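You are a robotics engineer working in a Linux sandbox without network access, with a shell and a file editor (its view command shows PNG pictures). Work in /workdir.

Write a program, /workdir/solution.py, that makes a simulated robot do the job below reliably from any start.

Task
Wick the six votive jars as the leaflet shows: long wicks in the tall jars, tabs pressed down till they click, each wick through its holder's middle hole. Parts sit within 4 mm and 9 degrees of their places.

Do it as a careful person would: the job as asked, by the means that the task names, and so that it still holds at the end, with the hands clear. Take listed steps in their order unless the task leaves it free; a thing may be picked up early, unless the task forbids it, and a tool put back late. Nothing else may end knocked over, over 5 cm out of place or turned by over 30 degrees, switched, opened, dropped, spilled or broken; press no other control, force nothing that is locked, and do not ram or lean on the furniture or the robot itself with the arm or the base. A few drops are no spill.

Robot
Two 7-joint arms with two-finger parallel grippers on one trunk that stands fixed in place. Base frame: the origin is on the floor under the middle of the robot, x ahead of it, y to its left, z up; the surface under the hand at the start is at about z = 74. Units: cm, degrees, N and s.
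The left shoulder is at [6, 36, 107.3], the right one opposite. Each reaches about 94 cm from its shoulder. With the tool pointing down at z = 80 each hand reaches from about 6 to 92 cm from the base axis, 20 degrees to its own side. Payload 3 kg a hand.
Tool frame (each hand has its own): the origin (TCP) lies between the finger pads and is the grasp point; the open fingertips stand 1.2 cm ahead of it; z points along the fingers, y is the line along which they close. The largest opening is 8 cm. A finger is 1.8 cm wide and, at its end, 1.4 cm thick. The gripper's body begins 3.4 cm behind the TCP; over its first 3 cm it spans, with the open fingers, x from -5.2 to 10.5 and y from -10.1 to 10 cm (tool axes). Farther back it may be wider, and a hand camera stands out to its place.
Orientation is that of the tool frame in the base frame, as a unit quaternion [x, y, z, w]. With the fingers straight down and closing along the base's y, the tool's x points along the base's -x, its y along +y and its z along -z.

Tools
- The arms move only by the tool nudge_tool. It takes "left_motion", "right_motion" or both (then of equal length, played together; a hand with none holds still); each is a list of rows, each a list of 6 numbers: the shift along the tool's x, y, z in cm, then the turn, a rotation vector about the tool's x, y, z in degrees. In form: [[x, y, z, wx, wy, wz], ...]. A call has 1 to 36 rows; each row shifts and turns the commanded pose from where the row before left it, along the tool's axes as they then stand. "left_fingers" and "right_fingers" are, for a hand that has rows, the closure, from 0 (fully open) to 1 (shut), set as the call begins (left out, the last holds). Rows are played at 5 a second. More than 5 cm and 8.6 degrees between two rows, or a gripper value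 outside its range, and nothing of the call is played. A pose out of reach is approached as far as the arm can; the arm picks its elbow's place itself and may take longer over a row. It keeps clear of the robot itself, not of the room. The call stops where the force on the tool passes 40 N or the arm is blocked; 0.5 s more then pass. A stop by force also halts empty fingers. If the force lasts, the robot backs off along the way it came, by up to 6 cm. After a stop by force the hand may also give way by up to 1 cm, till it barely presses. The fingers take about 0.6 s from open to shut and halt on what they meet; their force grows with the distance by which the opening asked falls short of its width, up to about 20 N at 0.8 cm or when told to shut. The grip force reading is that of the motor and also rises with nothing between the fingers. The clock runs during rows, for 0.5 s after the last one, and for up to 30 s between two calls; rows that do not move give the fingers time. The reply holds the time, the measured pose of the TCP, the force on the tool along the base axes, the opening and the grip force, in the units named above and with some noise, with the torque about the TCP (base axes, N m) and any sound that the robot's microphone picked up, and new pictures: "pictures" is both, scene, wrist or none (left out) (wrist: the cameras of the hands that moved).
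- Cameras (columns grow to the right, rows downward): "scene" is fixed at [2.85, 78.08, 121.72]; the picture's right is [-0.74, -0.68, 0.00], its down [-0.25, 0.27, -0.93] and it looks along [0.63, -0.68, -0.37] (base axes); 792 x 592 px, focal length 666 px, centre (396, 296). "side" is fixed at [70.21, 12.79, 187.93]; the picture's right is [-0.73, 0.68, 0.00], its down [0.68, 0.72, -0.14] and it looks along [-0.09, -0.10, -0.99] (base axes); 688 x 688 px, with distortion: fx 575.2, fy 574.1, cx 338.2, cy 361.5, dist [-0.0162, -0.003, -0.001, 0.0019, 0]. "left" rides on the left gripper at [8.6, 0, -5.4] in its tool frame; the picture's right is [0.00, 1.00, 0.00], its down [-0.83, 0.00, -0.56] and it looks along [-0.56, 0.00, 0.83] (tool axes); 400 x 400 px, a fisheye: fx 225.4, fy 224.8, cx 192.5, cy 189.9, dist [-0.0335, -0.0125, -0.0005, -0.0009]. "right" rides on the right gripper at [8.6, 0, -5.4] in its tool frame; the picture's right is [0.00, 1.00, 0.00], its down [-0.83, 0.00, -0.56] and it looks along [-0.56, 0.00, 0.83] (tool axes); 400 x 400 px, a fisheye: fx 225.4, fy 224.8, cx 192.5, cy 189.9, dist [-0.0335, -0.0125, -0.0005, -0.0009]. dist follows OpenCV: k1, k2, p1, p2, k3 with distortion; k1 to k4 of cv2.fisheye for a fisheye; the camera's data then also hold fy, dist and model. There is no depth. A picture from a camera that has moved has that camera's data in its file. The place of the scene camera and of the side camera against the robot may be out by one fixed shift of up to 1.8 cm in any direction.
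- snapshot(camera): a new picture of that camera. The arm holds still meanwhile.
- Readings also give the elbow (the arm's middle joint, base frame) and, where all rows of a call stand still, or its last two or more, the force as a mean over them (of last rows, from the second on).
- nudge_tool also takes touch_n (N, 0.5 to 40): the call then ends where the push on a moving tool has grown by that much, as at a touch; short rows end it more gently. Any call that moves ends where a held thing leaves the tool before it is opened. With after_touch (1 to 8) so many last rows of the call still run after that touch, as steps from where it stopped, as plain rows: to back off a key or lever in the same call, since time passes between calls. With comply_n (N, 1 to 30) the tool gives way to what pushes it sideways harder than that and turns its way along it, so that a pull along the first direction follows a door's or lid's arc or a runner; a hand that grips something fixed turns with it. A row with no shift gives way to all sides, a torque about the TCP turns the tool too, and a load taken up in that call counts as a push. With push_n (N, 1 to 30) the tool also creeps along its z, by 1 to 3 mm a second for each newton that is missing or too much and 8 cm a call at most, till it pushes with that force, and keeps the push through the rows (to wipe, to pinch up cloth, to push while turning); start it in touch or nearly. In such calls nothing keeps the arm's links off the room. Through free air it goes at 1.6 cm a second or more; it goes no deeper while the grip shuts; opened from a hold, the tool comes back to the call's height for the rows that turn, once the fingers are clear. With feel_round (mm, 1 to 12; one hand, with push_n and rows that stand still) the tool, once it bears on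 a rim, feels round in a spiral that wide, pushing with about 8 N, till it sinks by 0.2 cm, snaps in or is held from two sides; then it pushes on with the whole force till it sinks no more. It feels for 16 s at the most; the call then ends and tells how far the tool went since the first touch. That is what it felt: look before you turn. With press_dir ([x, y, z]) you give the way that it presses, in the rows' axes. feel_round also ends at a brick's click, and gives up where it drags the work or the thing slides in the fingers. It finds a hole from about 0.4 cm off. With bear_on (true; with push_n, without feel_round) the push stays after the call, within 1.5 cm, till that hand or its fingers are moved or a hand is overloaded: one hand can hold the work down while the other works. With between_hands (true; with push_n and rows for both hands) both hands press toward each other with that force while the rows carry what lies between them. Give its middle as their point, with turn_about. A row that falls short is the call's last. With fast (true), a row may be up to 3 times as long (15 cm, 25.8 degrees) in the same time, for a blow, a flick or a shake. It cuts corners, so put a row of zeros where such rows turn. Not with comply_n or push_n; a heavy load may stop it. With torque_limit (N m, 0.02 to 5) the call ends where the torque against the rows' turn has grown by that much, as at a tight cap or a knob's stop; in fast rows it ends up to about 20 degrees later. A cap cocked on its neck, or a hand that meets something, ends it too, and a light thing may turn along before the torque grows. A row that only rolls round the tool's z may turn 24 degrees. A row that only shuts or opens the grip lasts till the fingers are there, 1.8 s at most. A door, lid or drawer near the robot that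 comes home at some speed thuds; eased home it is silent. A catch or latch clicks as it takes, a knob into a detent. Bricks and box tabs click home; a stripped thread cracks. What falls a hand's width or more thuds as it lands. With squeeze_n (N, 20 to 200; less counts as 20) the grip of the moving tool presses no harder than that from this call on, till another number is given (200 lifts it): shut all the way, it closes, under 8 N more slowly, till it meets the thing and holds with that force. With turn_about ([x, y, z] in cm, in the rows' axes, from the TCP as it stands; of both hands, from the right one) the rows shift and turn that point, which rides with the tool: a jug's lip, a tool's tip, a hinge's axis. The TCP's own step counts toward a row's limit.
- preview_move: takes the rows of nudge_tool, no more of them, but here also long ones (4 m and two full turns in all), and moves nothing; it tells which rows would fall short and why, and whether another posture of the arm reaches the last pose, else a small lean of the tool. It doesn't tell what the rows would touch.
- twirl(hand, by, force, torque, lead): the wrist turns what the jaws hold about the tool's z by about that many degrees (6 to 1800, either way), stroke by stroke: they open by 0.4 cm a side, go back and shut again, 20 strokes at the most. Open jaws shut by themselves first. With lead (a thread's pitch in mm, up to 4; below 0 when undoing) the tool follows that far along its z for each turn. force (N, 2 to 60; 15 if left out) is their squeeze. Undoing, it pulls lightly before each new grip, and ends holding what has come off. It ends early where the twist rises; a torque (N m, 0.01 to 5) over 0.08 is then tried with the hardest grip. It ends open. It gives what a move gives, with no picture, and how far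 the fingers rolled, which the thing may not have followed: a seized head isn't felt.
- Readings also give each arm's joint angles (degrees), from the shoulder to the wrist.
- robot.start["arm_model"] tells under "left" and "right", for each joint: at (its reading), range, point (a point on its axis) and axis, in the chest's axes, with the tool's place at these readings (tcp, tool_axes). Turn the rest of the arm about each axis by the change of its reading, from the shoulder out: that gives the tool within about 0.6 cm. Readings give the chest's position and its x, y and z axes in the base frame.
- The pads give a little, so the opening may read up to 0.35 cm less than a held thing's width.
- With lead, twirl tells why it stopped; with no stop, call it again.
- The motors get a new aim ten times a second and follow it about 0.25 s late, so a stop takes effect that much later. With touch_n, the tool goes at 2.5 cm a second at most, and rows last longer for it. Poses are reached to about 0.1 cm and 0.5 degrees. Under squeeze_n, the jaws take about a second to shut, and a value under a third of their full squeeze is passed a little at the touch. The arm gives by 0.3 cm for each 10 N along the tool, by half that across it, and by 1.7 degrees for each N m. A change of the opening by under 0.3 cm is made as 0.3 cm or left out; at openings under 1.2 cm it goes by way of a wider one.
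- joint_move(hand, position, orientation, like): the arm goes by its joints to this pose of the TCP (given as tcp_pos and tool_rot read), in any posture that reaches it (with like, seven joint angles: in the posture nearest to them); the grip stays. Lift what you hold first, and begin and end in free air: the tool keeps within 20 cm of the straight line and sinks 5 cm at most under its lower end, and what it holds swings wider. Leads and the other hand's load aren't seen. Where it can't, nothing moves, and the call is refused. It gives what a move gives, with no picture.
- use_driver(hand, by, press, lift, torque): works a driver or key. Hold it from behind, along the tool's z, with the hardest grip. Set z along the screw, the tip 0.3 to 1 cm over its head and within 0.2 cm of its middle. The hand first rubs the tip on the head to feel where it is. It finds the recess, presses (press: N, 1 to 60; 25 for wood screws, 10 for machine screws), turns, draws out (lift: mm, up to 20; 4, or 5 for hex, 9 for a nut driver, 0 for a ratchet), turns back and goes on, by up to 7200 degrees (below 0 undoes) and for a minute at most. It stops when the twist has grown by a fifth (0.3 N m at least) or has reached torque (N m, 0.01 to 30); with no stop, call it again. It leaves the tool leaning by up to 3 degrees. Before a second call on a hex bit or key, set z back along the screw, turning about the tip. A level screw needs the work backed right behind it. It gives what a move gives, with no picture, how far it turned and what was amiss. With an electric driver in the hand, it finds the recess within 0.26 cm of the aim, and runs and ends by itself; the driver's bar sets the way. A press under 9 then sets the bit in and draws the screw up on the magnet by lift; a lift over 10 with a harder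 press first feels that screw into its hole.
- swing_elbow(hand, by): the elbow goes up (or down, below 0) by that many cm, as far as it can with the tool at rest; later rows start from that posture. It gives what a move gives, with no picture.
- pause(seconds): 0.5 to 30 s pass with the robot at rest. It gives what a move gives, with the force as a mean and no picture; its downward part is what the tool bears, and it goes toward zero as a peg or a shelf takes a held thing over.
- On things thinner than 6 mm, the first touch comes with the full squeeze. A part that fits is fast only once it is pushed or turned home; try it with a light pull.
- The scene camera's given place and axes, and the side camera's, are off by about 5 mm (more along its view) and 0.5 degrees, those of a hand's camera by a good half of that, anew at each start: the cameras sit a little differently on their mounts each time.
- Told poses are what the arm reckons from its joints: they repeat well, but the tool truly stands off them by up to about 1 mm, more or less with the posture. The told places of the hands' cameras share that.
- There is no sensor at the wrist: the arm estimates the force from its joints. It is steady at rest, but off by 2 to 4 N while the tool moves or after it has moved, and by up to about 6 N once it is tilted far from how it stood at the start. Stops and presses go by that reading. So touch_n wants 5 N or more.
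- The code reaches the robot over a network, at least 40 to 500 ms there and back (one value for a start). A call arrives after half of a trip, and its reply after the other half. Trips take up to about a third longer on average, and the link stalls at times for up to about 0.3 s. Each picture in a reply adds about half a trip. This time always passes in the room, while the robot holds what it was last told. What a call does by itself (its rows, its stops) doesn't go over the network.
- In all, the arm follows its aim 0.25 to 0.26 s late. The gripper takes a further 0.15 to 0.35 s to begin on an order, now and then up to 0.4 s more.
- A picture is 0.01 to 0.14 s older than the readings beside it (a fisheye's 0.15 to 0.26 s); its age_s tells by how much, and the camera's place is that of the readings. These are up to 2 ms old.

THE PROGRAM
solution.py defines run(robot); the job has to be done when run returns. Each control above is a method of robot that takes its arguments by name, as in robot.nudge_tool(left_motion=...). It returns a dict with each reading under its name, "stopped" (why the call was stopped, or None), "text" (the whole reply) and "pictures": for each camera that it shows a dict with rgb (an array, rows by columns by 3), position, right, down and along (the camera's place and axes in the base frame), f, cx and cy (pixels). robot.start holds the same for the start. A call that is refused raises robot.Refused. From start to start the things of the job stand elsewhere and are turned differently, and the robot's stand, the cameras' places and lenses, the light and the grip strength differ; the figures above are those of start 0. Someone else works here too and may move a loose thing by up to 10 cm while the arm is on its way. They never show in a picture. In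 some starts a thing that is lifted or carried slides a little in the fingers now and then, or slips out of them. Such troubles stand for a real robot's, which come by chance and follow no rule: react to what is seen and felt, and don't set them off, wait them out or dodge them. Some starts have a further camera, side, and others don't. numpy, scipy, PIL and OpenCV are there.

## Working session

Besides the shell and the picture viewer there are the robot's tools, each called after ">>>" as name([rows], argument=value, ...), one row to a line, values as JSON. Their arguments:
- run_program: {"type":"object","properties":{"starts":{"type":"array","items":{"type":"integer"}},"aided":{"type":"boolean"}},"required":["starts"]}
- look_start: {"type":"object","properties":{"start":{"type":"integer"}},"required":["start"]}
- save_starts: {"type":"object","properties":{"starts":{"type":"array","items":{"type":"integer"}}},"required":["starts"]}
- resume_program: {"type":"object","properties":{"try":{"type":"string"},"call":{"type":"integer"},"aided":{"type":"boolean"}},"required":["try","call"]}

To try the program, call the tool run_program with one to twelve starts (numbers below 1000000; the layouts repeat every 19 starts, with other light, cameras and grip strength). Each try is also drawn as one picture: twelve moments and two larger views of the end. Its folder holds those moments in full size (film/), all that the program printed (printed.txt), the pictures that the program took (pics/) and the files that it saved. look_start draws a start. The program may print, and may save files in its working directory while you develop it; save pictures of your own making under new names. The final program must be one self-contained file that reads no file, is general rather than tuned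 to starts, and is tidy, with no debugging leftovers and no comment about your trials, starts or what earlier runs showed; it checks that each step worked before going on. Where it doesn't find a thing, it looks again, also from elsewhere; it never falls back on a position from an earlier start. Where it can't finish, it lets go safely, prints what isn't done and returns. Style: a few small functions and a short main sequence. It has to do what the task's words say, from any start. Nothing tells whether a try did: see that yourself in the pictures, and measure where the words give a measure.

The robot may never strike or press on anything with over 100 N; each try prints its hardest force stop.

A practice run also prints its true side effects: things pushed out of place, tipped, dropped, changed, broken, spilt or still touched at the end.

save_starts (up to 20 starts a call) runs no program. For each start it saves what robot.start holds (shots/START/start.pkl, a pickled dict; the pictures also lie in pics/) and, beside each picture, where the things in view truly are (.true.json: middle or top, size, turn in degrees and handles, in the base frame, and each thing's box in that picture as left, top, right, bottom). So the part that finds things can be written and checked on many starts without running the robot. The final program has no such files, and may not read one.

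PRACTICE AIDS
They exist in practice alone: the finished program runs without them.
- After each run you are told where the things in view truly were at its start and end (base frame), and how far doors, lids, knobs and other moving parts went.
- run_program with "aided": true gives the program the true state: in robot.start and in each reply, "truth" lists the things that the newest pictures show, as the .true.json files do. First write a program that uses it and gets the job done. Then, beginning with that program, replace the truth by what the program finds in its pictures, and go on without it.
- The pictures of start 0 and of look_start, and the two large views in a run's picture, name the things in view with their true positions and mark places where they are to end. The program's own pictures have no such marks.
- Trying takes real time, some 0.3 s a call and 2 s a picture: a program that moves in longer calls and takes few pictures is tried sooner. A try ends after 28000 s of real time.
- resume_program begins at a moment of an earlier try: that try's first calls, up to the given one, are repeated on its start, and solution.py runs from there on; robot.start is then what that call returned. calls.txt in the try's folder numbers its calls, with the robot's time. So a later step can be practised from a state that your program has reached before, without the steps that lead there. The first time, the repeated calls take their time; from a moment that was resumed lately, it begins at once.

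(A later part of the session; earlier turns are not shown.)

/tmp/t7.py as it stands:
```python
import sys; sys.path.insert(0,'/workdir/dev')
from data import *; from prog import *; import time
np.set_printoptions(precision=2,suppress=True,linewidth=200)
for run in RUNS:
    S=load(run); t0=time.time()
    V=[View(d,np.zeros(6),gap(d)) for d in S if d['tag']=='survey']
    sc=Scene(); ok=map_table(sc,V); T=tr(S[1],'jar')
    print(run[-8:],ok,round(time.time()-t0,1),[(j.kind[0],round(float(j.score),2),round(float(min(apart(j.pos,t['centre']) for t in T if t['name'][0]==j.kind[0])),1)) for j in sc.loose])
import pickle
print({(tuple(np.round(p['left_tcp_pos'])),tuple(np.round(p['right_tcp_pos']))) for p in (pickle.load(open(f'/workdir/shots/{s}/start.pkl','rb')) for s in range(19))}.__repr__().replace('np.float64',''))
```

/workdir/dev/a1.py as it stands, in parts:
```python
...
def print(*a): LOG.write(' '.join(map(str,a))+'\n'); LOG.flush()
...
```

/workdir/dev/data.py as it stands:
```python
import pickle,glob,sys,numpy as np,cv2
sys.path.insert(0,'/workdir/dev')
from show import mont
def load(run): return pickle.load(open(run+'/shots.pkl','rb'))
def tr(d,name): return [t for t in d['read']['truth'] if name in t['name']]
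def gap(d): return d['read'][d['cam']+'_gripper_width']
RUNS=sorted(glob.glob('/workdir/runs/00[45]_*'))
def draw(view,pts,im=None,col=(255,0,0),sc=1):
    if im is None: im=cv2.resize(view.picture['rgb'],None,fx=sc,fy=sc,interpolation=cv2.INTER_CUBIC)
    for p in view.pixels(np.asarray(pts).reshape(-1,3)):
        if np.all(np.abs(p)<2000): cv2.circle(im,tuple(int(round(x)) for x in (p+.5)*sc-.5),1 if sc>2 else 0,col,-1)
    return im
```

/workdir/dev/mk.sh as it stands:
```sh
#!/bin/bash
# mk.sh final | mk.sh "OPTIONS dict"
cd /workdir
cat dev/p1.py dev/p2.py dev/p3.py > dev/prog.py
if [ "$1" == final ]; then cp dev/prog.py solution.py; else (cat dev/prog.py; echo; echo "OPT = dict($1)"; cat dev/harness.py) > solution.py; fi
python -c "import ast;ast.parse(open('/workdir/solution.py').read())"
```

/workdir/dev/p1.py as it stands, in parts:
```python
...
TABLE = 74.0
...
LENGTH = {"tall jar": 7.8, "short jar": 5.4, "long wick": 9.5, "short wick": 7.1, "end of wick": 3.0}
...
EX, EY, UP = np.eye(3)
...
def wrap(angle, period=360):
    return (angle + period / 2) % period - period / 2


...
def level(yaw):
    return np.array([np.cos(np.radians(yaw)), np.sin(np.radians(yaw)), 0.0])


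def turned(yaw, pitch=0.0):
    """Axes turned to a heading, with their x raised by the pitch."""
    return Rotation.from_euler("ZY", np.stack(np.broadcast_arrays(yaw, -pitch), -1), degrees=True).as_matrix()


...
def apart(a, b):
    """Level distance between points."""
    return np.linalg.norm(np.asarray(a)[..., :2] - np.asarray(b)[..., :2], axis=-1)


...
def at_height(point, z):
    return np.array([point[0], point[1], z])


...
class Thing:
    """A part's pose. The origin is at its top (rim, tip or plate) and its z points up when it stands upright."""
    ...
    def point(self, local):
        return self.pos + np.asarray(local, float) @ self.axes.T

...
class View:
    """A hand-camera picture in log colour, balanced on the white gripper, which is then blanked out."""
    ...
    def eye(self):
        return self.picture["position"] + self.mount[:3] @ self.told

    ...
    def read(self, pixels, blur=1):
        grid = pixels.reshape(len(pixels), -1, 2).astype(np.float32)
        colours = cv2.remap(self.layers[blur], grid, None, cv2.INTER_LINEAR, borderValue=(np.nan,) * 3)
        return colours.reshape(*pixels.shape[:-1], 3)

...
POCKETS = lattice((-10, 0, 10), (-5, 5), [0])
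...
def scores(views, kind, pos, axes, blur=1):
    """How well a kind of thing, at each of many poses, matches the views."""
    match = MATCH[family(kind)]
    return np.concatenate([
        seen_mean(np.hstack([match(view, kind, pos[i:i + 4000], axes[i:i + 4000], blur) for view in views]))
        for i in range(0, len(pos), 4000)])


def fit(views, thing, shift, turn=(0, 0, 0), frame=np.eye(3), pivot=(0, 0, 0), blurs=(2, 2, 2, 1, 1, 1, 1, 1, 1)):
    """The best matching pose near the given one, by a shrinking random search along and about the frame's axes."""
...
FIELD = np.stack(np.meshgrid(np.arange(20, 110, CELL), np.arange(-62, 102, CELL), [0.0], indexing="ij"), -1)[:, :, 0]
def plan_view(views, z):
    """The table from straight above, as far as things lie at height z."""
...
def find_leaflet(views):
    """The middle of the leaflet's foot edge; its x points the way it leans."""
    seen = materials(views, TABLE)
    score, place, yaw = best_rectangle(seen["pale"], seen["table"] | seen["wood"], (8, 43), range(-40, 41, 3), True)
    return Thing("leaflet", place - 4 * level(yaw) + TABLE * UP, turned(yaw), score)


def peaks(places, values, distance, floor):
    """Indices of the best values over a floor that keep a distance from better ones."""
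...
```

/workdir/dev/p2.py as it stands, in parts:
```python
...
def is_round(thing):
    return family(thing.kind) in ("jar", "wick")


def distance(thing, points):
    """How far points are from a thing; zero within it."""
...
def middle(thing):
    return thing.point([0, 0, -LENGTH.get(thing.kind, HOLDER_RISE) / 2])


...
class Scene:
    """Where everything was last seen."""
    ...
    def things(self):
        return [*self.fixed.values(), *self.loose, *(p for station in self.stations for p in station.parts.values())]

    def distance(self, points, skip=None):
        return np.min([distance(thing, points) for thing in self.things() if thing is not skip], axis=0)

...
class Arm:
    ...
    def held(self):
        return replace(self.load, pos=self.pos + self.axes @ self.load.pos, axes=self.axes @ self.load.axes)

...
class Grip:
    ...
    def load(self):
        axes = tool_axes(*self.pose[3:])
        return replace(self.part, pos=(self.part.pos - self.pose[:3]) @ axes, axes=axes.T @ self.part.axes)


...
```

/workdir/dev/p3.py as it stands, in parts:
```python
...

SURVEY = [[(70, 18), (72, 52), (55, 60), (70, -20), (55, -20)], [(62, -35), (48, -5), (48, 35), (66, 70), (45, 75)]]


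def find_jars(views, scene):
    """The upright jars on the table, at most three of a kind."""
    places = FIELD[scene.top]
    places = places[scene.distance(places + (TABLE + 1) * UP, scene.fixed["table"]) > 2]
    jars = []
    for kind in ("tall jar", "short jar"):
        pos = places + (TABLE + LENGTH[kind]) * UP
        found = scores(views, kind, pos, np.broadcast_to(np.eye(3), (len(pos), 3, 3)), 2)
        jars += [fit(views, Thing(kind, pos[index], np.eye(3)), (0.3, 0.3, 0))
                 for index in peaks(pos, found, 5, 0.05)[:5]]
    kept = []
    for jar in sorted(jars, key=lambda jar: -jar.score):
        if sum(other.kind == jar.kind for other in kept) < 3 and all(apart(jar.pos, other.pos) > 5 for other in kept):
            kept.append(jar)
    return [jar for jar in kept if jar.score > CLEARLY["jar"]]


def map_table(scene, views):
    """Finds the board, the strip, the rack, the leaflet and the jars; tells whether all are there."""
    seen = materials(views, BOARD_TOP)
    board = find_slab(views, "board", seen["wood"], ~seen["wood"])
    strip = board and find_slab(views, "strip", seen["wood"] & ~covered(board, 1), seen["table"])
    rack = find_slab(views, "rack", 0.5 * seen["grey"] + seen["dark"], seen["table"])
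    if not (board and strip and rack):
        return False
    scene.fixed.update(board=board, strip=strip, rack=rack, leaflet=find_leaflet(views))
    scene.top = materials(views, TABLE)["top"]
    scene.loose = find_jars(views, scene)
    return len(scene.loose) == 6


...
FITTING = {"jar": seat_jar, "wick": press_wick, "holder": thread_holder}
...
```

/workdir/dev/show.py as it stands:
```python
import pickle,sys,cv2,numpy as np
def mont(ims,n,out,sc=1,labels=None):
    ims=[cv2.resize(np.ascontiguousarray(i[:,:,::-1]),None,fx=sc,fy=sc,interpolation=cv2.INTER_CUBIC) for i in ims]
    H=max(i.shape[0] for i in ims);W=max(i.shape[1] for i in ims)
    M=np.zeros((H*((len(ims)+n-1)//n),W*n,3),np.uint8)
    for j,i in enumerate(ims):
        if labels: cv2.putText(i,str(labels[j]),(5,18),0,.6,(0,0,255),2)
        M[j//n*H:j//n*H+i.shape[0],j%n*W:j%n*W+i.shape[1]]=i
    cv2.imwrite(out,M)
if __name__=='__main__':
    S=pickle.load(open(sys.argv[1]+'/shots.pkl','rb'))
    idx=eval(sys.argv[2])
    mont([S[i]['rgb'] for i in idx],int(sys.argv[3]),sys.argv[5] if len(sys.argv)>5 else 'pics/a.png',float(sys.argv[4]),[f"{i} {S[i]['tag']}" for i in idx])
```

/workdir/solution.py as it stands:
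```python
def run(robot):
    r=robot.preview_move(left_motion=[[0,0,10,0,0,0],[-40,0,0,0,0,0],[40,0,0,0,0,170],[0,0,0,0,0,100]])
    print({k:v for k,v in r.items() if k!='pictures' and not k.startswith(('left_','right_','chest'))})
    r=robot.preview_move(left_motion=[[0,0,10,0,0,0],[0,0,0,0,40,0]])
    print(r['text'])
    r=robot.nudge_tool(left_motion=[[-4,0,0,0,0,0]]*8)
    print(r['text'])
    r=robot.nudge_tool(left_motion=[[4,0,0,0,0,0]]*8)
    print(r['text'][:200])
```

View /workdir/pics/a.png

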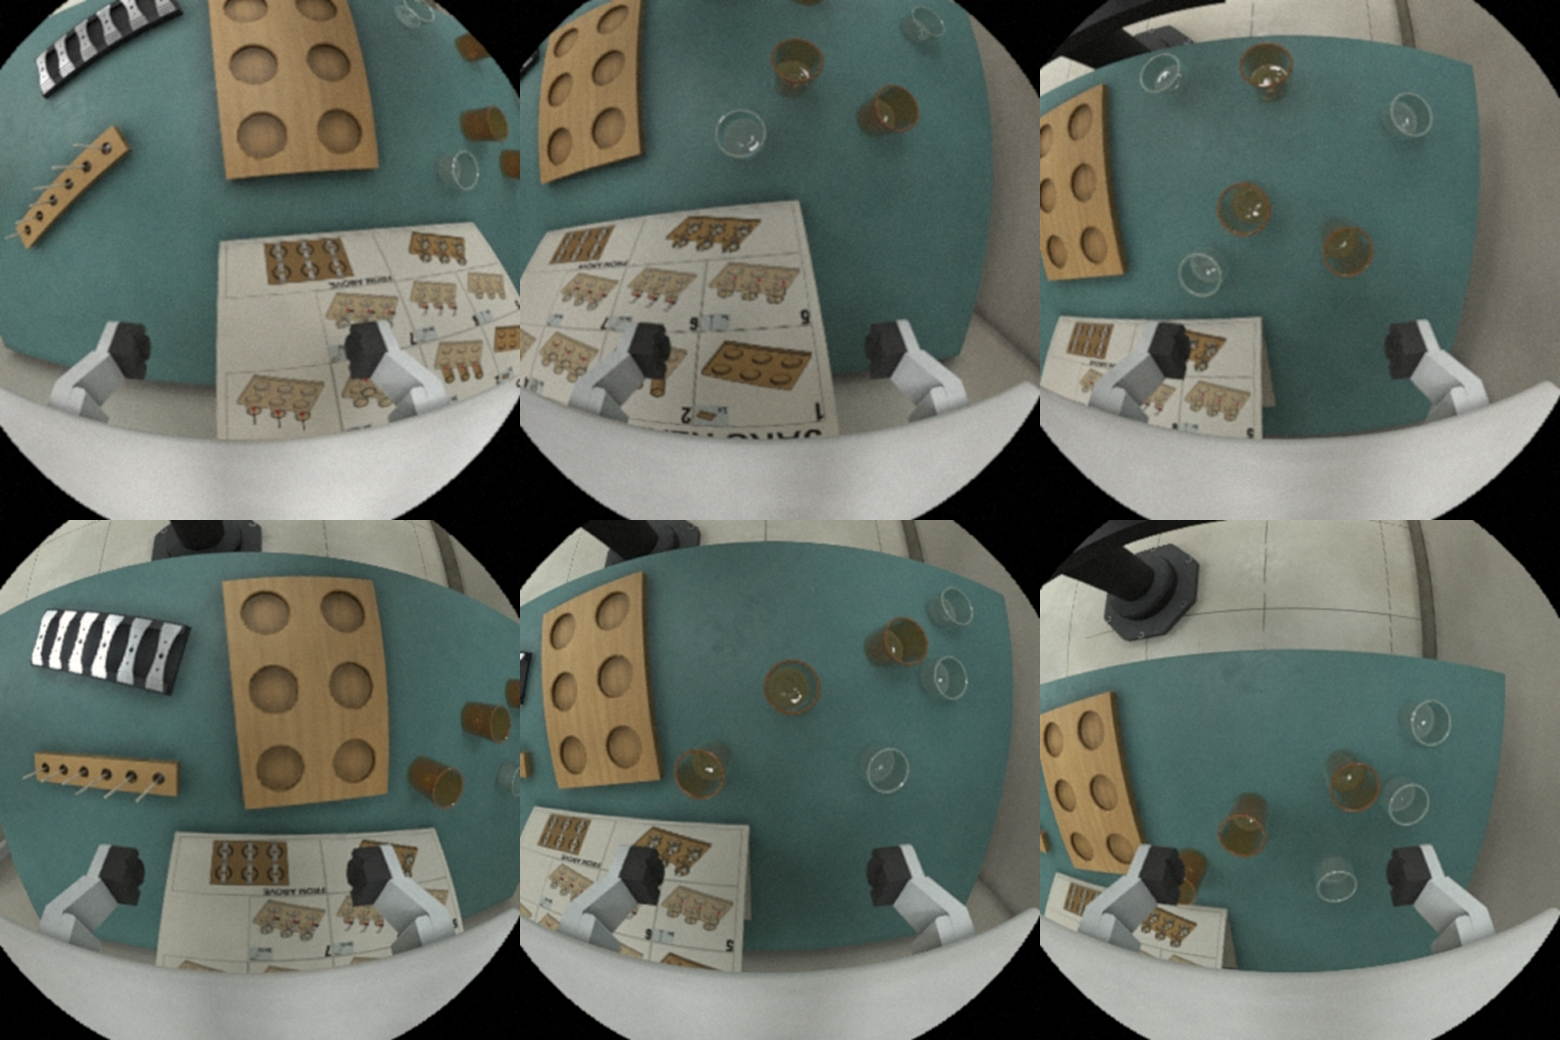

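```bash
cd /workdir/dev; python - <<'E'
import re
s=open('p3.py').read()
a=s.index('def find_jars'); b=s.index('def map_table')
s=s[:a]+'''def find_jars(views, scene):
    """The upright jars on the table, at most three of a kind, each as the view that shows it best has it."""
    places = FIELD[scene.top]
    places = places[scene.distance(places + (TABLE + 1) * UP, scene.fixed["table"]) > 2]
    jars = []
    for view, kind in product(views, ("tall jar", "short jar")):
        pos = places[apart(places, view.eye) < 38] + (TABLE + LENGTH[kind]) * UP
        found = scores([view], kind, pos, np.broadcast_to(np.eye(3), (len(pos), 3, 3)), 2)
        jars += [fit([view], Thing(kind, pos[index], np.eye(3)), (0.3, 0.3, 0))
                 for index in peaks(pos, found, 5, 0.12)[:4]]
    kept = []
    for jar in sorted(jars, key=lambda jar: -jar.score):
        if sum(other.kind == jar.kind for other in kept) < 3 and all(apart(jar.pos, other.pos) > 5 for other in kept):
            kept.append(jar)
    return [jar for jar in kept if jar.score > 0.3]


'''+s[b:]
open('p3.py','w').write(s)
E
./mk.sh final; python /tmp/t7.py | head -12; python - <<'E'
import pickle,numpy as np,json,glob
for s in range(19):
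    T=json.load(open(glob.glob(f'/workdir/shots/{s}/pics/*scene*true.json')[0]))
    T=T if isinstance(T,list) else T['things']
    J=np.array([t['centre'] for t in T if 'jar' in t['name']]); b=[t for t in T if 'board' in t['name']][0]
    print(s,len(J),J.min(0)[:2],J.max(0)[:2],b['centre'][:2],b['yaw'])
print(T[0])
E
```

```text
4_start1 False 3.0 [('s', 0.53, 0.4), ('s', 0.52, 0.7), ('t', 0.49, 0.5), ('t', 0.43, 0.6)]
4_start3 False 3.1 [('t', 0.7, 0.3), ('s', 0.61, 0.2), ('s', 0.57, 0.2), ('s', 0.56, 0.2), ('t', 0.43, 0.2)]
4_start4 True 2.8 [('t', 0.67, 0.1), ('t', 0.64, 0.1), ('s', 0.58, 0.3), ('t', 0.57, 0.1), ('s', 0.56, 0.3), ('s', 0.55, 0.4)]
4_start5 True 2.9 [('t', 0.67, 0.4), ('t', 0.63, 0.3), ('s', 0.61, 0.7), ('t', 0.6, 0.3), ('s', 0.53, 0.2), ('s', 0.52, 0.7)]
_start10 False 2.7 [('t', 0.6, 0.1), ('s', 0.59, 0.2), ('s', 0.58, 0.1), ('s', 0.56, 0.1), ('t', 0.32, 0.3)]
_start11 True 3.0 [('t', 0.61, 0.3), ('s', 0.58, 0.5), ('s', 0.57, 0.6), ('s', 0.51, 0.5), ('t', 0.49, 0.6), ('t', 0.42, 0.8)]
_start12 False 3.0 [('t', 0.69, 0.5), ('t', 0.61, 0.5), ('s', 0.61, 0.6), ('s', 0.6, 0.6), ('s', 0.56, 0.6)]
5_start2 True 3.1 [('t', 0.6, 0.3), ('s', 0.59, 0.6), ('s', 0.58, 0.5), ('t', 0.58, 0.3), ('s', 0.54, 0.2), ('t', 0.51, 0.5)]
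5_start6 False 3.1 [('t', 0.69, 0.5), ('t', 0.62, 0.8), ('s', 0.58, 0.5), ('t', 0.51, 0.3), ('s', 0.42, 0.6)]
5_start7 False 3.1 [('t', 0.7, 0.2), ('s', 0.65, 0.1), ('s', 0.57, 0.2), ('t', 0.55, 0.4), ('s', 0.54, 0.0)]
5_start8 False 3.1 [('t', 0.56, 0.4), ('s', 0.55, 0.4), ('t', 0.51, 0.5), ('s', 0.51, 0.3), ('s', 0.45, 0.2)]
5_start9 False 3.1 [('t', 0.61, 0.5), ('s', 0.58, 0.6), ('s', 0.58, 0.8), ('t', 0.54, 0.2), ('s', 0.54, 1.1)]
0 6 [51.4 27.4] [81.9 51.4] [61.1, 7.4] 8.0
1 6 [34.4 43.9] [60.8 75.1] [48.3, 23.7] 6.0
2 6 [40.4 47.2] [67.3 69. ] [51.0, 23.4] -83.0
3 6 [54.8 42.2] [87.  69.9] [63.3, 19.9] 81.0
4 6 [54.9 30.8] [83.5 52.9] [64.1, 10.8] -109.0
5 6 [44.  32.7] [64.  66.2] [53.9, 14.7] 167.0
6 6 [33.9 26.3] [62.4 67.3] [51.3, 13.6] -98.0
7 6 [42.9 33.6] [84.  60.9] [58.7, 11.8] -12.0
8 6 [39.  18.5] [73.5 61.7] [55.7, 21.4] -92.0
9 6 [42.7 43.8] [72.9 75.5] [57.8, 23.4] -163.0
10 6 [52.5 33. ] [78.2 70.2] [61.9, 16.6] -3.0
11 6 [47.2 43.7] [78.7 68. ] [58.9, 19.7] -94.0
12 6 [51.7 44.4] [74.8 77.5] [62.9, 26.0] 5.0
13 6 [52.8 41.4] [84.1 70.7] [68.7, 21.6] 6.0
14 6 [45.7 33.1] [65.5 72.3] [56.6, 18.2] 179.0
15 6 [57.  44.6] [79.6 68.6] [69.4, 16.7] -91.0
16 6 [35.  39.5] [64.8 65. ] [48.7, 18.2] -177.0
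17 6 [39.2 28.5] [81.6 54. ] [59.1, 17.4] -91.0
18 6 [51.5 50.7] [87.4 81.2] [62.8, 26.5] -177.0
{'name': 'pouring board', 'centre': [62.8, 26.5, 75.1], 'size': [30.0, 20.0, 2.2], 'yaw': -177.0, 'tilt': 0, 'foot_top_z': [74.0, 76.2], 'box': [268, 287, 541, 402]}
```

```bash
cd /workdir/dev; cat > /tmp/t7.py <<'E'
import sys; sys.path.insert(0,'/workdir/dev')
from data import *; from prog import *; import time
np.set_printoptions(precision=2,suppress=True,linewidth=200)
ims=[]
for run in RUNS:
    S=load(run); t0=time.time()
    V=[View(d,np.zeros(6),gap(d)) for d in S if d['tag']=='survey']
    sc=Scene(); ok=map_table(sc,V); T=tr(S[1],'jar')
    P=FIELD[sc.top]
    print(run[-8:],ok,P.min(0)[:2],P.max(0)[:2],sc.fixed['leaflet'].pos[:2],round(sc.fixed['leaflet'].yaw))
    for t in T:
        c=np.array(t['centre'])
        if min(apart(j.pos,c) for j in sc.loose)>2:
            i=np.unravel_index(apart(FIELD,c).argmin(),sc.top.shape)
            print('   miss',t['name'],c,sc.top[i],{k:round(float(distance(f,at_height(c,75))),1) for k,f in sc.fixed.items()})
    im=np.nan_to_num(np.exp(plan_view(V,TABLE))*200).clip(0,255).astype(np.uint8); im[~sc.top]//=2
    for f in sc.fixed.values():
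        if f.kind!='table':
            m=(distance(f,FIELD+75*UP)<2).astype(np.uint8); im[cv2.morphologyEx(m,cv2.MORPH_GRADIENT,np.ones((2,2),np.uint8))>0]=(255,0,0)
    ims.append(im[::-1,::-1])
mont(ims,3,'/workdir/pics/a.png',1.5)
E
python /tmp/t7.py
```

```text
4_start1 False [ 28.  -39.5] [98.5 88.5] [71.02 34.65] 5
   miss tall votive jar [52.4 55.3 77.9] True {'table': 1.0, 'board': 21.3, 'strip': 53.5, 'rack': 48.3, 'leaflet': 1.7}
   miss short votive jar [60.8 49.  76.7] True {'table': 1.0, 'board': 14.1, 'strip': 46.7, 'rack': 45.7, 'leaflet': 0.7}
4_start3 False [ 48.5 -44.5] [108.  85.] [89.6 25.9] -13
   miss tall votive jar [80.2 49.6 77.9] True {'table': 1.0, 'board': 17.1, 'strip': 50.2, 'rack': 50.9, 'leaflet': 0.7}
4_start4 True [ 48.5 -55.5] [108.   74.5] [90.24 -0.87] 20
4_start5 True [ 32. -50.] [103.  80.] [73.    9.07] -1
_start10 False [ 43.5 -45. ] [108.   84.5] [88.   17.57] -1
   miss tall votive jar [72.9 33.  77.9] True {'table': 1.0, 'board': 7.1, 'strip': 34.8, 'rack': 37.4, 'leaflet': 0.7}
_start11 True [ 37.5 -45. ] [107.   84.5] [80.6 20.9] -13
_start12 False [ 42.5 -35. ] [108.  94.] [83.5  27.07] -1
   miss tall votive jar [74.6 44.4 77.9] True {'table': 1.0, 'board': 7.5, 'strip': 36.0, 'rack': 37.9, 'leaflet': 0.7}
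5_start2 True [ 32.5 -40. ] [102.5  89. ] [77.02 24.65] 5
5_start6 False [ 27. -50.] [97.5 79.5] [71.6  9.4] -13
   miss short votive jar [33.9 26.3 76.7] True {'table': 1.0, 'board': 8.6, 'strip': 32.9, 'rack': 30.5, 'leaflet': 25.1}
5_start7 False [ 37.5 -49.5] [107.5  80. ] [80.    6.57] -1
   miss tall votive jar [84.  36.8 77.9] True {'table': 1.0, 'board': 20.2, 'strip': 44.9, 'rack': 52.5, 'leaflet': 8.9}
5_start8 False [ 33.  -44.5] [103.   84.5] [76.56 29.19] -10
   miss tall votive jar [39.  18.5 77.9] True {'table': 1.0, 'board': 6.3, 'strip': 32.5, 'rack': 14.4, 'leaflet': 19.7}
5_start9 False [ 38. -45.] [107.   83.5] [81.01 24.28] -4
   miss tall votive jar [72.9 46.4 77.9] True {'table': 1.0, 'board': 10.3, 'strip': 39.6, 'rack': 49.0, 'leaflet': 0.7}
```

View /workdir/pics/a.png

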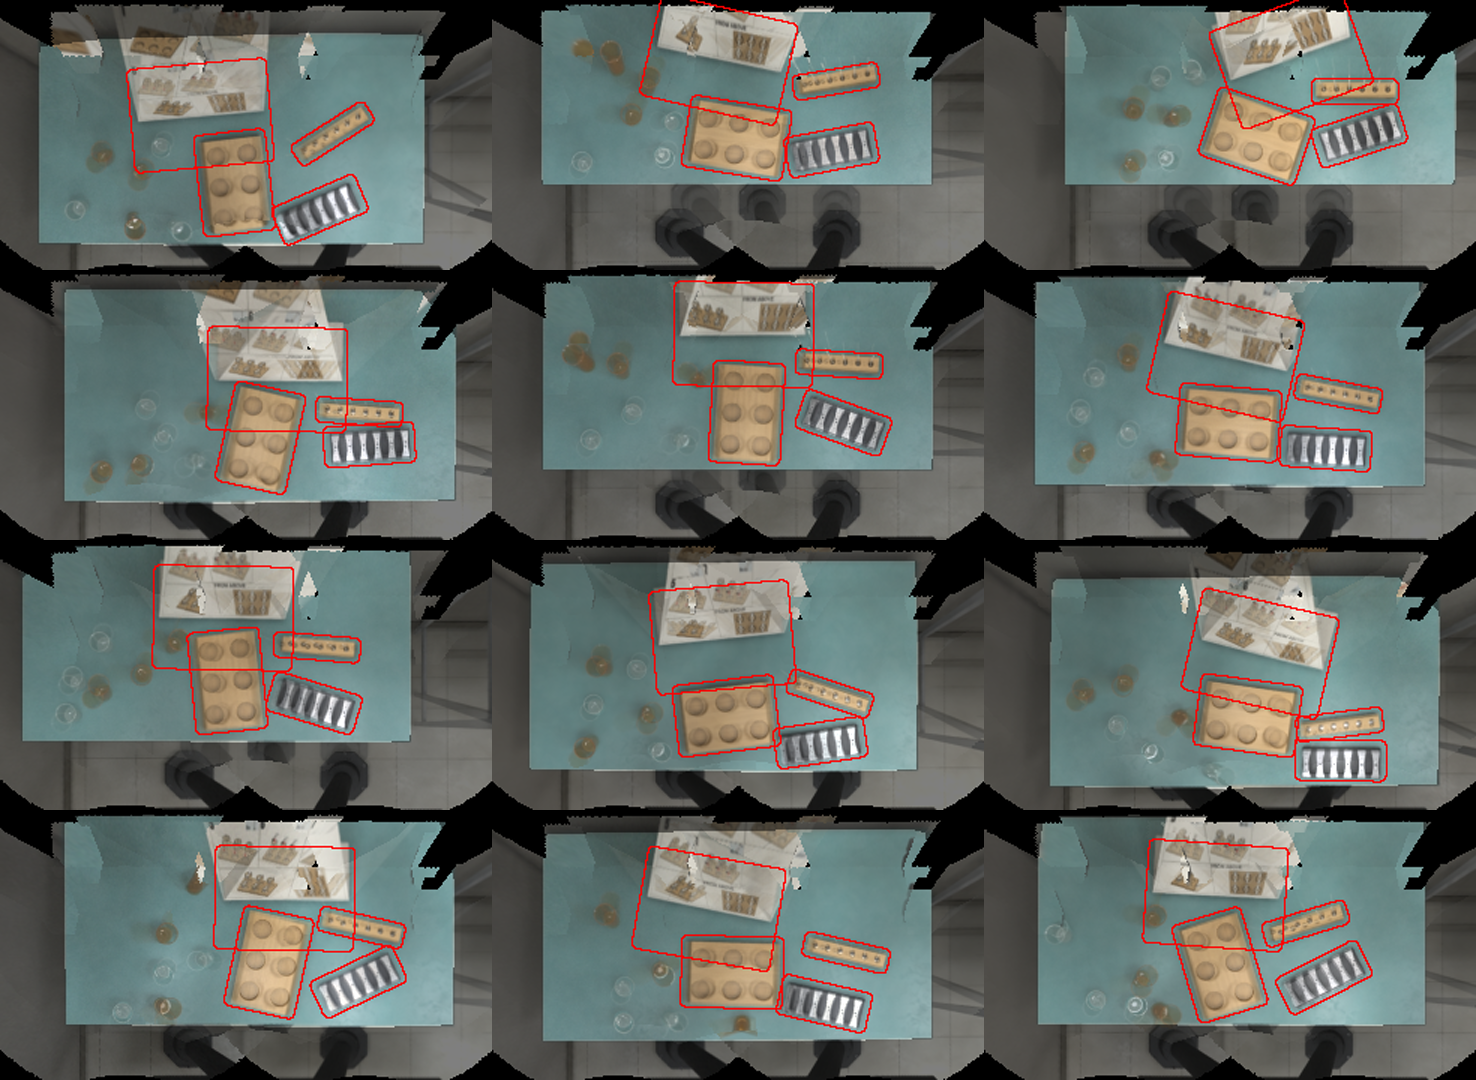

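```bash
cd /workdir; python - <<'E'
import json,numpy as np
c=json.load(open('start0/pics/000_scene.json')); print(c)
P=np.array(c['position']);R=np.array([c['right'],c['down'],c['along']])
def ray(u,v): return np.array([(u-c['cx'])/c['f'],(v-c['cy'])/c['f'],1])@R
def onz(u,v,z): r=ray(u,v); return P+r*(z-P[2])/r[2]
a,b=onz(190,366,74.1),onz(396,291,74.1); print(a,b,np.linalg.norm(a-b))
n=(a-b)/np.linalg.norm(a-b)
for (u,v),q in (((120,182),a),((303,146),b)):
    r=ray(u,v); t=((q-P)@n)/(r@n); X=P+t*r; d=X-q; print(X,np.linalg.norm(d),np.degrees(np.arcsin(d[2]/np.linalg.norm(d))))
E
```

```text
{'position': [2.85, 78.08, 121.72], 'right': [-0.7362, -0.6768, 0.0], 'down': [-0.2514, 0.2734, -0.9285], 'along': [0.6283, -0.6835, -0.3714], 'f': 665.5, 'cx': 396.0, 'cy': 296.0, 'age_s': 0.114}
[87.08654637 32.87809461 74.1       ] [ 85.19799972 -11.50269     74.1       ] 44.42094833386332
[102.45428471  32.22414739 100.06433051] 30.178493788544014 59.35688465047061
[112.75993205 -12.67553981  99.10291514] 37.231457887900376 42.18707671195992
```

```bash
cd /workdir/dev; python - <<'E'
s=open('p1.py').read()
s=s.replace('''    """The middle of the leaflet's foot edge; its x points the way it leans."""''','''    """The leaflet, placed by its foot edge, from which it leans back."""''')
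s=s.replace('''    return Thing("leaflet", place - 4 * level(yaw) + TABLE * UP, turned(yaw), score)''','''    return Thing("leaflet", place - 4 * level(yaw) + TABLE * UP + turned(yaw, 60) @ [15.4, 0, 0], turned(yaw, 60), score)''')
open('p1.py','w').write(s)
s=open('p3.py').read()
s=s.replace("SURVEY = [[(70, 18), (72, 52), (55, 60), (70, -20), (55, -20)], [(62, -35), (48, -5), (48, 35), (66, 70), (45, 75)]]",
"SURVEY = [[(70, 18), (72, 52), (55, 60), (48, 30), (70, -20), (55, -20)],\n          [(62, -35), (48, -5), (82, 45), (78, 68), (60, 75), (42, 60), (58, 40)]]")
open('p3.py','w').write(s)
E
cat > harness.py <<'E'

# ================= development harness (not part of the final program)
import pickle as _pk, sys as _sys, time as _time, traceback as _tb
np.set_printoptions(precision=2, suppress=True, linewidth=220)
_LOG = open("log.txt", "w"); _SH = []; _ST = {"truth": None, "clock": 0, "calls": 0, "t0": _time.time()}
def log(*a):
    _LOG.write(f"{_ST['clock']:6.1f} #{_ST['calls']} " + " ".join(map(str, a)) + "\n"); _LOG.flush()
def _name(kind):
    return {"tall jar": "tall", "short jar": "short votive", "long wick": "long", "short wick": "short wick", "holder": "holder", "board": "board"}.get(kind, "?")
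def _true(part):
    T = [t for t in _ST["truth"] or [] if _name(part.kind) in t["name"]]
    return min(T, key=lambda t: np.linalg.norm(np.array(t["centre"]) - _mid(part))) if T else None
def _mid(p):
    return p.point([0, 0, -1.1]) if p.kind == "board" else middle(p)
def D(p):
    if p is None: return "None"
    s = f"<{p.kind} {_mid(p)} y{p.yaw:.0f} l{p.lean:.0f} s{p.score:.2f}"
    t = _true(p)
    if t:
        s += f" | err {_mid(p) - t['centre']}"
        if not is_round(p): s += f" dy{wrap(p.yaw - t['yaw'], 180):.0f}"
        if t["tilt"] or p.lean > 1: s += f" tilt{t['tilt']}"
    return s + ">"
class _Proxy:
    def __init__(s, robot):
        s.r, s.start, s.Refused = robot, robot.start, robot.Refused
        _ST["truth"] = robot.start.get("truth")
    def __getattr__(s, name):
        f = getattr(s.r, name)
        def call(**k):
            _ST["calls"] += 1
            r = f(**k)
            if name == "preview_move":
                if "fall short" in r["text"]: log("   preview short")
                return r
            _ST["clock"] = r.get("clock", _ST["clock"]); _ST["reply"] = r
            if r.get("truth"):
                if _ST["truth"] and len(r["truth"]) != 16: log("   truth has", len(r["truth"]))
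                _ST["truth"] = r["truth"]
            ex = [l for l in r["text"].split("\n") if not l.startswith(("left", "right", "chest", "clock", "stopped in row", "truth"))]
            if ex or (r["stopped"] and "as much as was asked" not in r["stopped"]): log("   !!", [e[:200] for e in ex], r["stopped"])
            return r
        return call
def _wrap(owner, name, before=None, after=None):
    get = (lambda: globals()[name]) if owner is None else (lambda: getattr(owner, name))
    f = get()
    def g(*a, **k):
        if before: before(*a, **k)
        r = f(*a, **k)
        if after: after(r, *a, **k)
        return r
    if owner is None: globals()[name] = g
    else: setattr(owner, name, g)
    for key, v in list(FITTING.items()):
        if v is f: FITTING[key] = g
def _caller():
    return "/".join(f.name for f in _tb.extract_stack()[:-3] if f.name not in ("g", "run", "<module>", "supply", "<listcomp>", "call") and "solution" in f.filename)
def _shot(v, arm):
    d = dict(v.picture); d.update(tag=_caller(), cam=arm.name, mount=arm.mount.copy(), gap=arm.gap, call=_ST["calls"], aim=arm.aim.copy(),
                                  read={a: b for a, b in _ST["reply"].items() if a not in ("pictures", "text")})
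    _SH.append(d); log("   shot", len(_SH) - 1, arm.name, arm.aim, d["tag"])
_wrap(Arm, "look", after=_shot)
_wrap(None, "confirm", after=lambda r, v, t, *a: log("   confirm", D(t), "->", D(r)))
_wrap(None, "calibrate", after=lambda r, v, rack: log("calibrate", r, len(v), v[0].mount[:3], np.degrees(v[0].mount[3:])))
_wrap(None, "map_table", after=lambda r, sc, v: log("map", r, *("\n      " + D(t) for t in sc.things()[1:] if t.kind in LENGTH or t.kind == "board")))
_wrap(None, "take_stock", after=lambda r, arms, sc: log("stock", *("\n      " + D(t) for t in sc.things()[1:] if t.kind in LENGTH or t.kind in ("board", "holder"))))
_wrap(None, "pick", before=lambda g: log("PICK", g.arm.name, D(g.part), g.spot, g.pose, "gap", round(g.gap, 2), "cost", round(g.cost, 1)),
      after=lambda r, g: log("   got", round(g.arm.gap, 2), D(g.arm.held())))
_wrap(None, "check_load", before=lambda a, v: _ST.update(b=D(a.held())), after=lambda r, a, v: log("   load", _ST["b"], "->", D(a.held())))
_wrap(Arm, "lower", after=lambda r, a, h, *x: log("   lower left", round(a.pos[2] - h, 2), np.array(a.reply[a.name + "_wrist_force"]), D(a.held()) if a.load else ""))
_wrap(Arm, "push_down", after=lambda r, a, *x, **k: log("   pushed", x, k, a.pos, a.heard))
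for _n in ("seat_jar", "press_wick", "thread_holder"):
    _wrap(None, _n, after=lambda r, a, st, *x, _n=_n: log("DONE", _n, D(list(st.parts.values())[-1])))
def note(s): log("SETBACK", s); print("Setback:", s)
def verdict():
    T = _ST["truth"]
    if not T: return
    b = [t for t in T if "board" in t["name"]][0]; B = Thing("board", np.array(b["centre"]), turned(b["yaw"])); bad = []
    P = B.point(POCKETS)
    for t in T:
        c = np.array(t["centre"]); off = apart(P, c).min(); n = t["name"]
        ok = "board" in n or (off < 0.4 and t["tilt"] < 4 and (
            abs(c[2] - 78.9) < .15 if "tall" in n else abs(c[2] - 77.7) < .15 if "short votive" in n else abs(c[2] - 80.5) < .06 if "long" in n
            else min(abs(c[2] - 82.5), abs(c[2] - 80.1)) < .15 and abs(wrap(t["yaw"] - b["yaw"] - 90, 180)) < 6))
        if not ok: bad.append((n, t["centre"], round(off, 2), t["yaw"], t["tilt"]))
    log("VERDICT", bad); print("VERDICT", len(bad), "bad; calls", _ST["calls"], "clock", round(_ST["clock"]))
_run = run
def run(robot):
    try:
        _run(_Proxy(robot))
    except BaseException:
        log(_tb.format_exc()); raise
    finally:
        verdict(); log("real", round(_time.time() - _ST["t0"]), "cpu", round(_time.process_time()))
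        _pk.dump(_SH, open("shots.pkl", "wb"))
E
./mk.sh ""; python /tmp/t7.py
```

```text
4_start1 True [ 28.  -39.5] [98.5 88.5] [78.69 35.32] 5
4_start3 True [ 48.5 -44.5] [108.  85.] [97.11 24.17] -13
4_start4 True [ 48.5 -55.5] [108.   74.5] [97.48  1.77] 20
4_start5 True [ 32. -50.] [103.  80.] [80.7   8.94] -1
_start10 True [ 43.5 -45. ] [108.   84.5] [95.7  17.44] -1
_start11 True [ 37.5 -45. ] [107.   84.5] [88.11 19.17] -13
_start12 True [ 42.5 -35. ] [108.  94.] [91.2  26.94] -1
5_start2 True [ 32.5 -40. ] [102.5  89. ] [84.69 25.32] 5
5_start6 False [ 27. -50.] [97.5 79.5] [79.11  7.67] -13
   miss short votive jar [33.9 26.3 76.7] True {'table': 1.0, 'board': 8.6, 'strip': 32.9, 'rack': 30.5, 'leaflet': 40.3}
5_start7 False [ 37.5 -49.5] [107.5  80. ] [87.7   6.44] -1
   miss tall votive jar [84.  36.8 77.9] True {'table': 1.0, 'board': 20.2, 'strip': 44.9, 'rack': 52.5, 'leaflet': 8.9}
5_start8 False [ 33.  -44.5] [103.   84.5] [84.14 27.86] -10
   miss tall votive jar [39.  18.5 77.9] True {'table': 1.0, 'board': 6.3, 'strip': 32.5, 'rack': 14.5, 'leaflet': 34.9}
5_start9 True [ 38. -45.] [107.   83.5] [88.69 23.74] -4
```

>>> run_program(starts=[0], aided=true)

```text
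start 0: the program ran to its end; ended at 783 s after 359 calls; force stops 0; side effects: none; picture: runs/008_start0/film.png
truly, at the start (base frame, cm): pouring board middle [61.1, 7.4, 75.1], turned 8.0 degrees; tall votive jar middle [78.5, 30.0, 77.9], turned 34.0 degrees; small wick holder middle [55.7, -15.7, 76.5], turned 22.0 degrees; tall votive jar middle [81.9, 49.4, 77.9], turned 106.0 degrees; small wick holder middle [57.3, -19.7, 76.5], turned 22.0 degrees; tall votive jar middle [61.6, 27.4, 77.9], turned -28.0 degrees; small wick holder middle [58.9, -23.7, 76.5], turned 22.0 degrees; short votive jar middle [68.2, 51.4, 76.7], turned 51.0 degrees; small wick holder middle [60.6, -27.6, 76.5], turned 22.0 degrees; short votive jar middle [71.2, 39.5, 76.7], turned 2.0 degrees; small wick holder middle [62.2, -31.6, 76.5], turned 22.0 degrees; short votive jar middle [51.4, 27.8, 76.7], turned -93.0 degrees; small wick holder middle [63.8, -35.6, 76.5], turned 22.0 degrees; long wick middle [78.1, -13.1, 79.7], turned 81.0 degrees; long wick middle [77.4, -17.1, 79.7], turned 81.0 degrees; long wick middle [76.8, -21.0, 79.7], turned 81.0 degrees
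truly, at the end (base frame, cm): pouring board middle [61.1, 7.4, 75.1], turned 8.0 degrees; tall votive jar middle [61.8, 2.4, 78.9], turned 5.0 degrees; small wick holder middle [52.0, 1.0, 82.5], turned 99.0 degrees; tall votive jar middle [71.8, 3.8, 78.9], turned 61.0 degrees; small wick holder middle [61.6, 2.3, 82.5], turned 101.0 degrees; tall votive jar middle [51.9, 0.9, 78.9], turned -43.0 degrees; small wick holder middle [71.8, 3.7, 82.5], turned 98.0 degrees; short votive jar middle [70.2, 13.9, 77.7], turned 5.0 degrees; small wick holder middle [60.6, -27.6, 76.5], turned 22.0 degrees; short votive jar middle [60.3, 12.4, 77.7], turned -27.0 degrees; small wick holder middle [62.2, -31.6, 76.5], turned 22.0 degrees; short votive jar middle [50.4, 10.8, 77.7], turned -104.0 degrees; small wick holder middle [63.8, -35.6, 76.5], turned 22.0 degrees; long wick middle [51.9, 0.9, 80.5], turned 102.0 degrees; long wick middle [61.8, 2.4, 80.5], turned 96.0 degrees; long wick middle [71.8, 3.8, 80.5], turned 102.0 degrees
Setback: a wick's tab didn't click
Setback: a wick's tab didn't click
Setback: a wick's tab didn't click
Not done: no short wick can be taken
Not done: no short wick can be taken
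Not done: no short wick can be taken
VERDICT 3 bad; calls 359 clock 783
```

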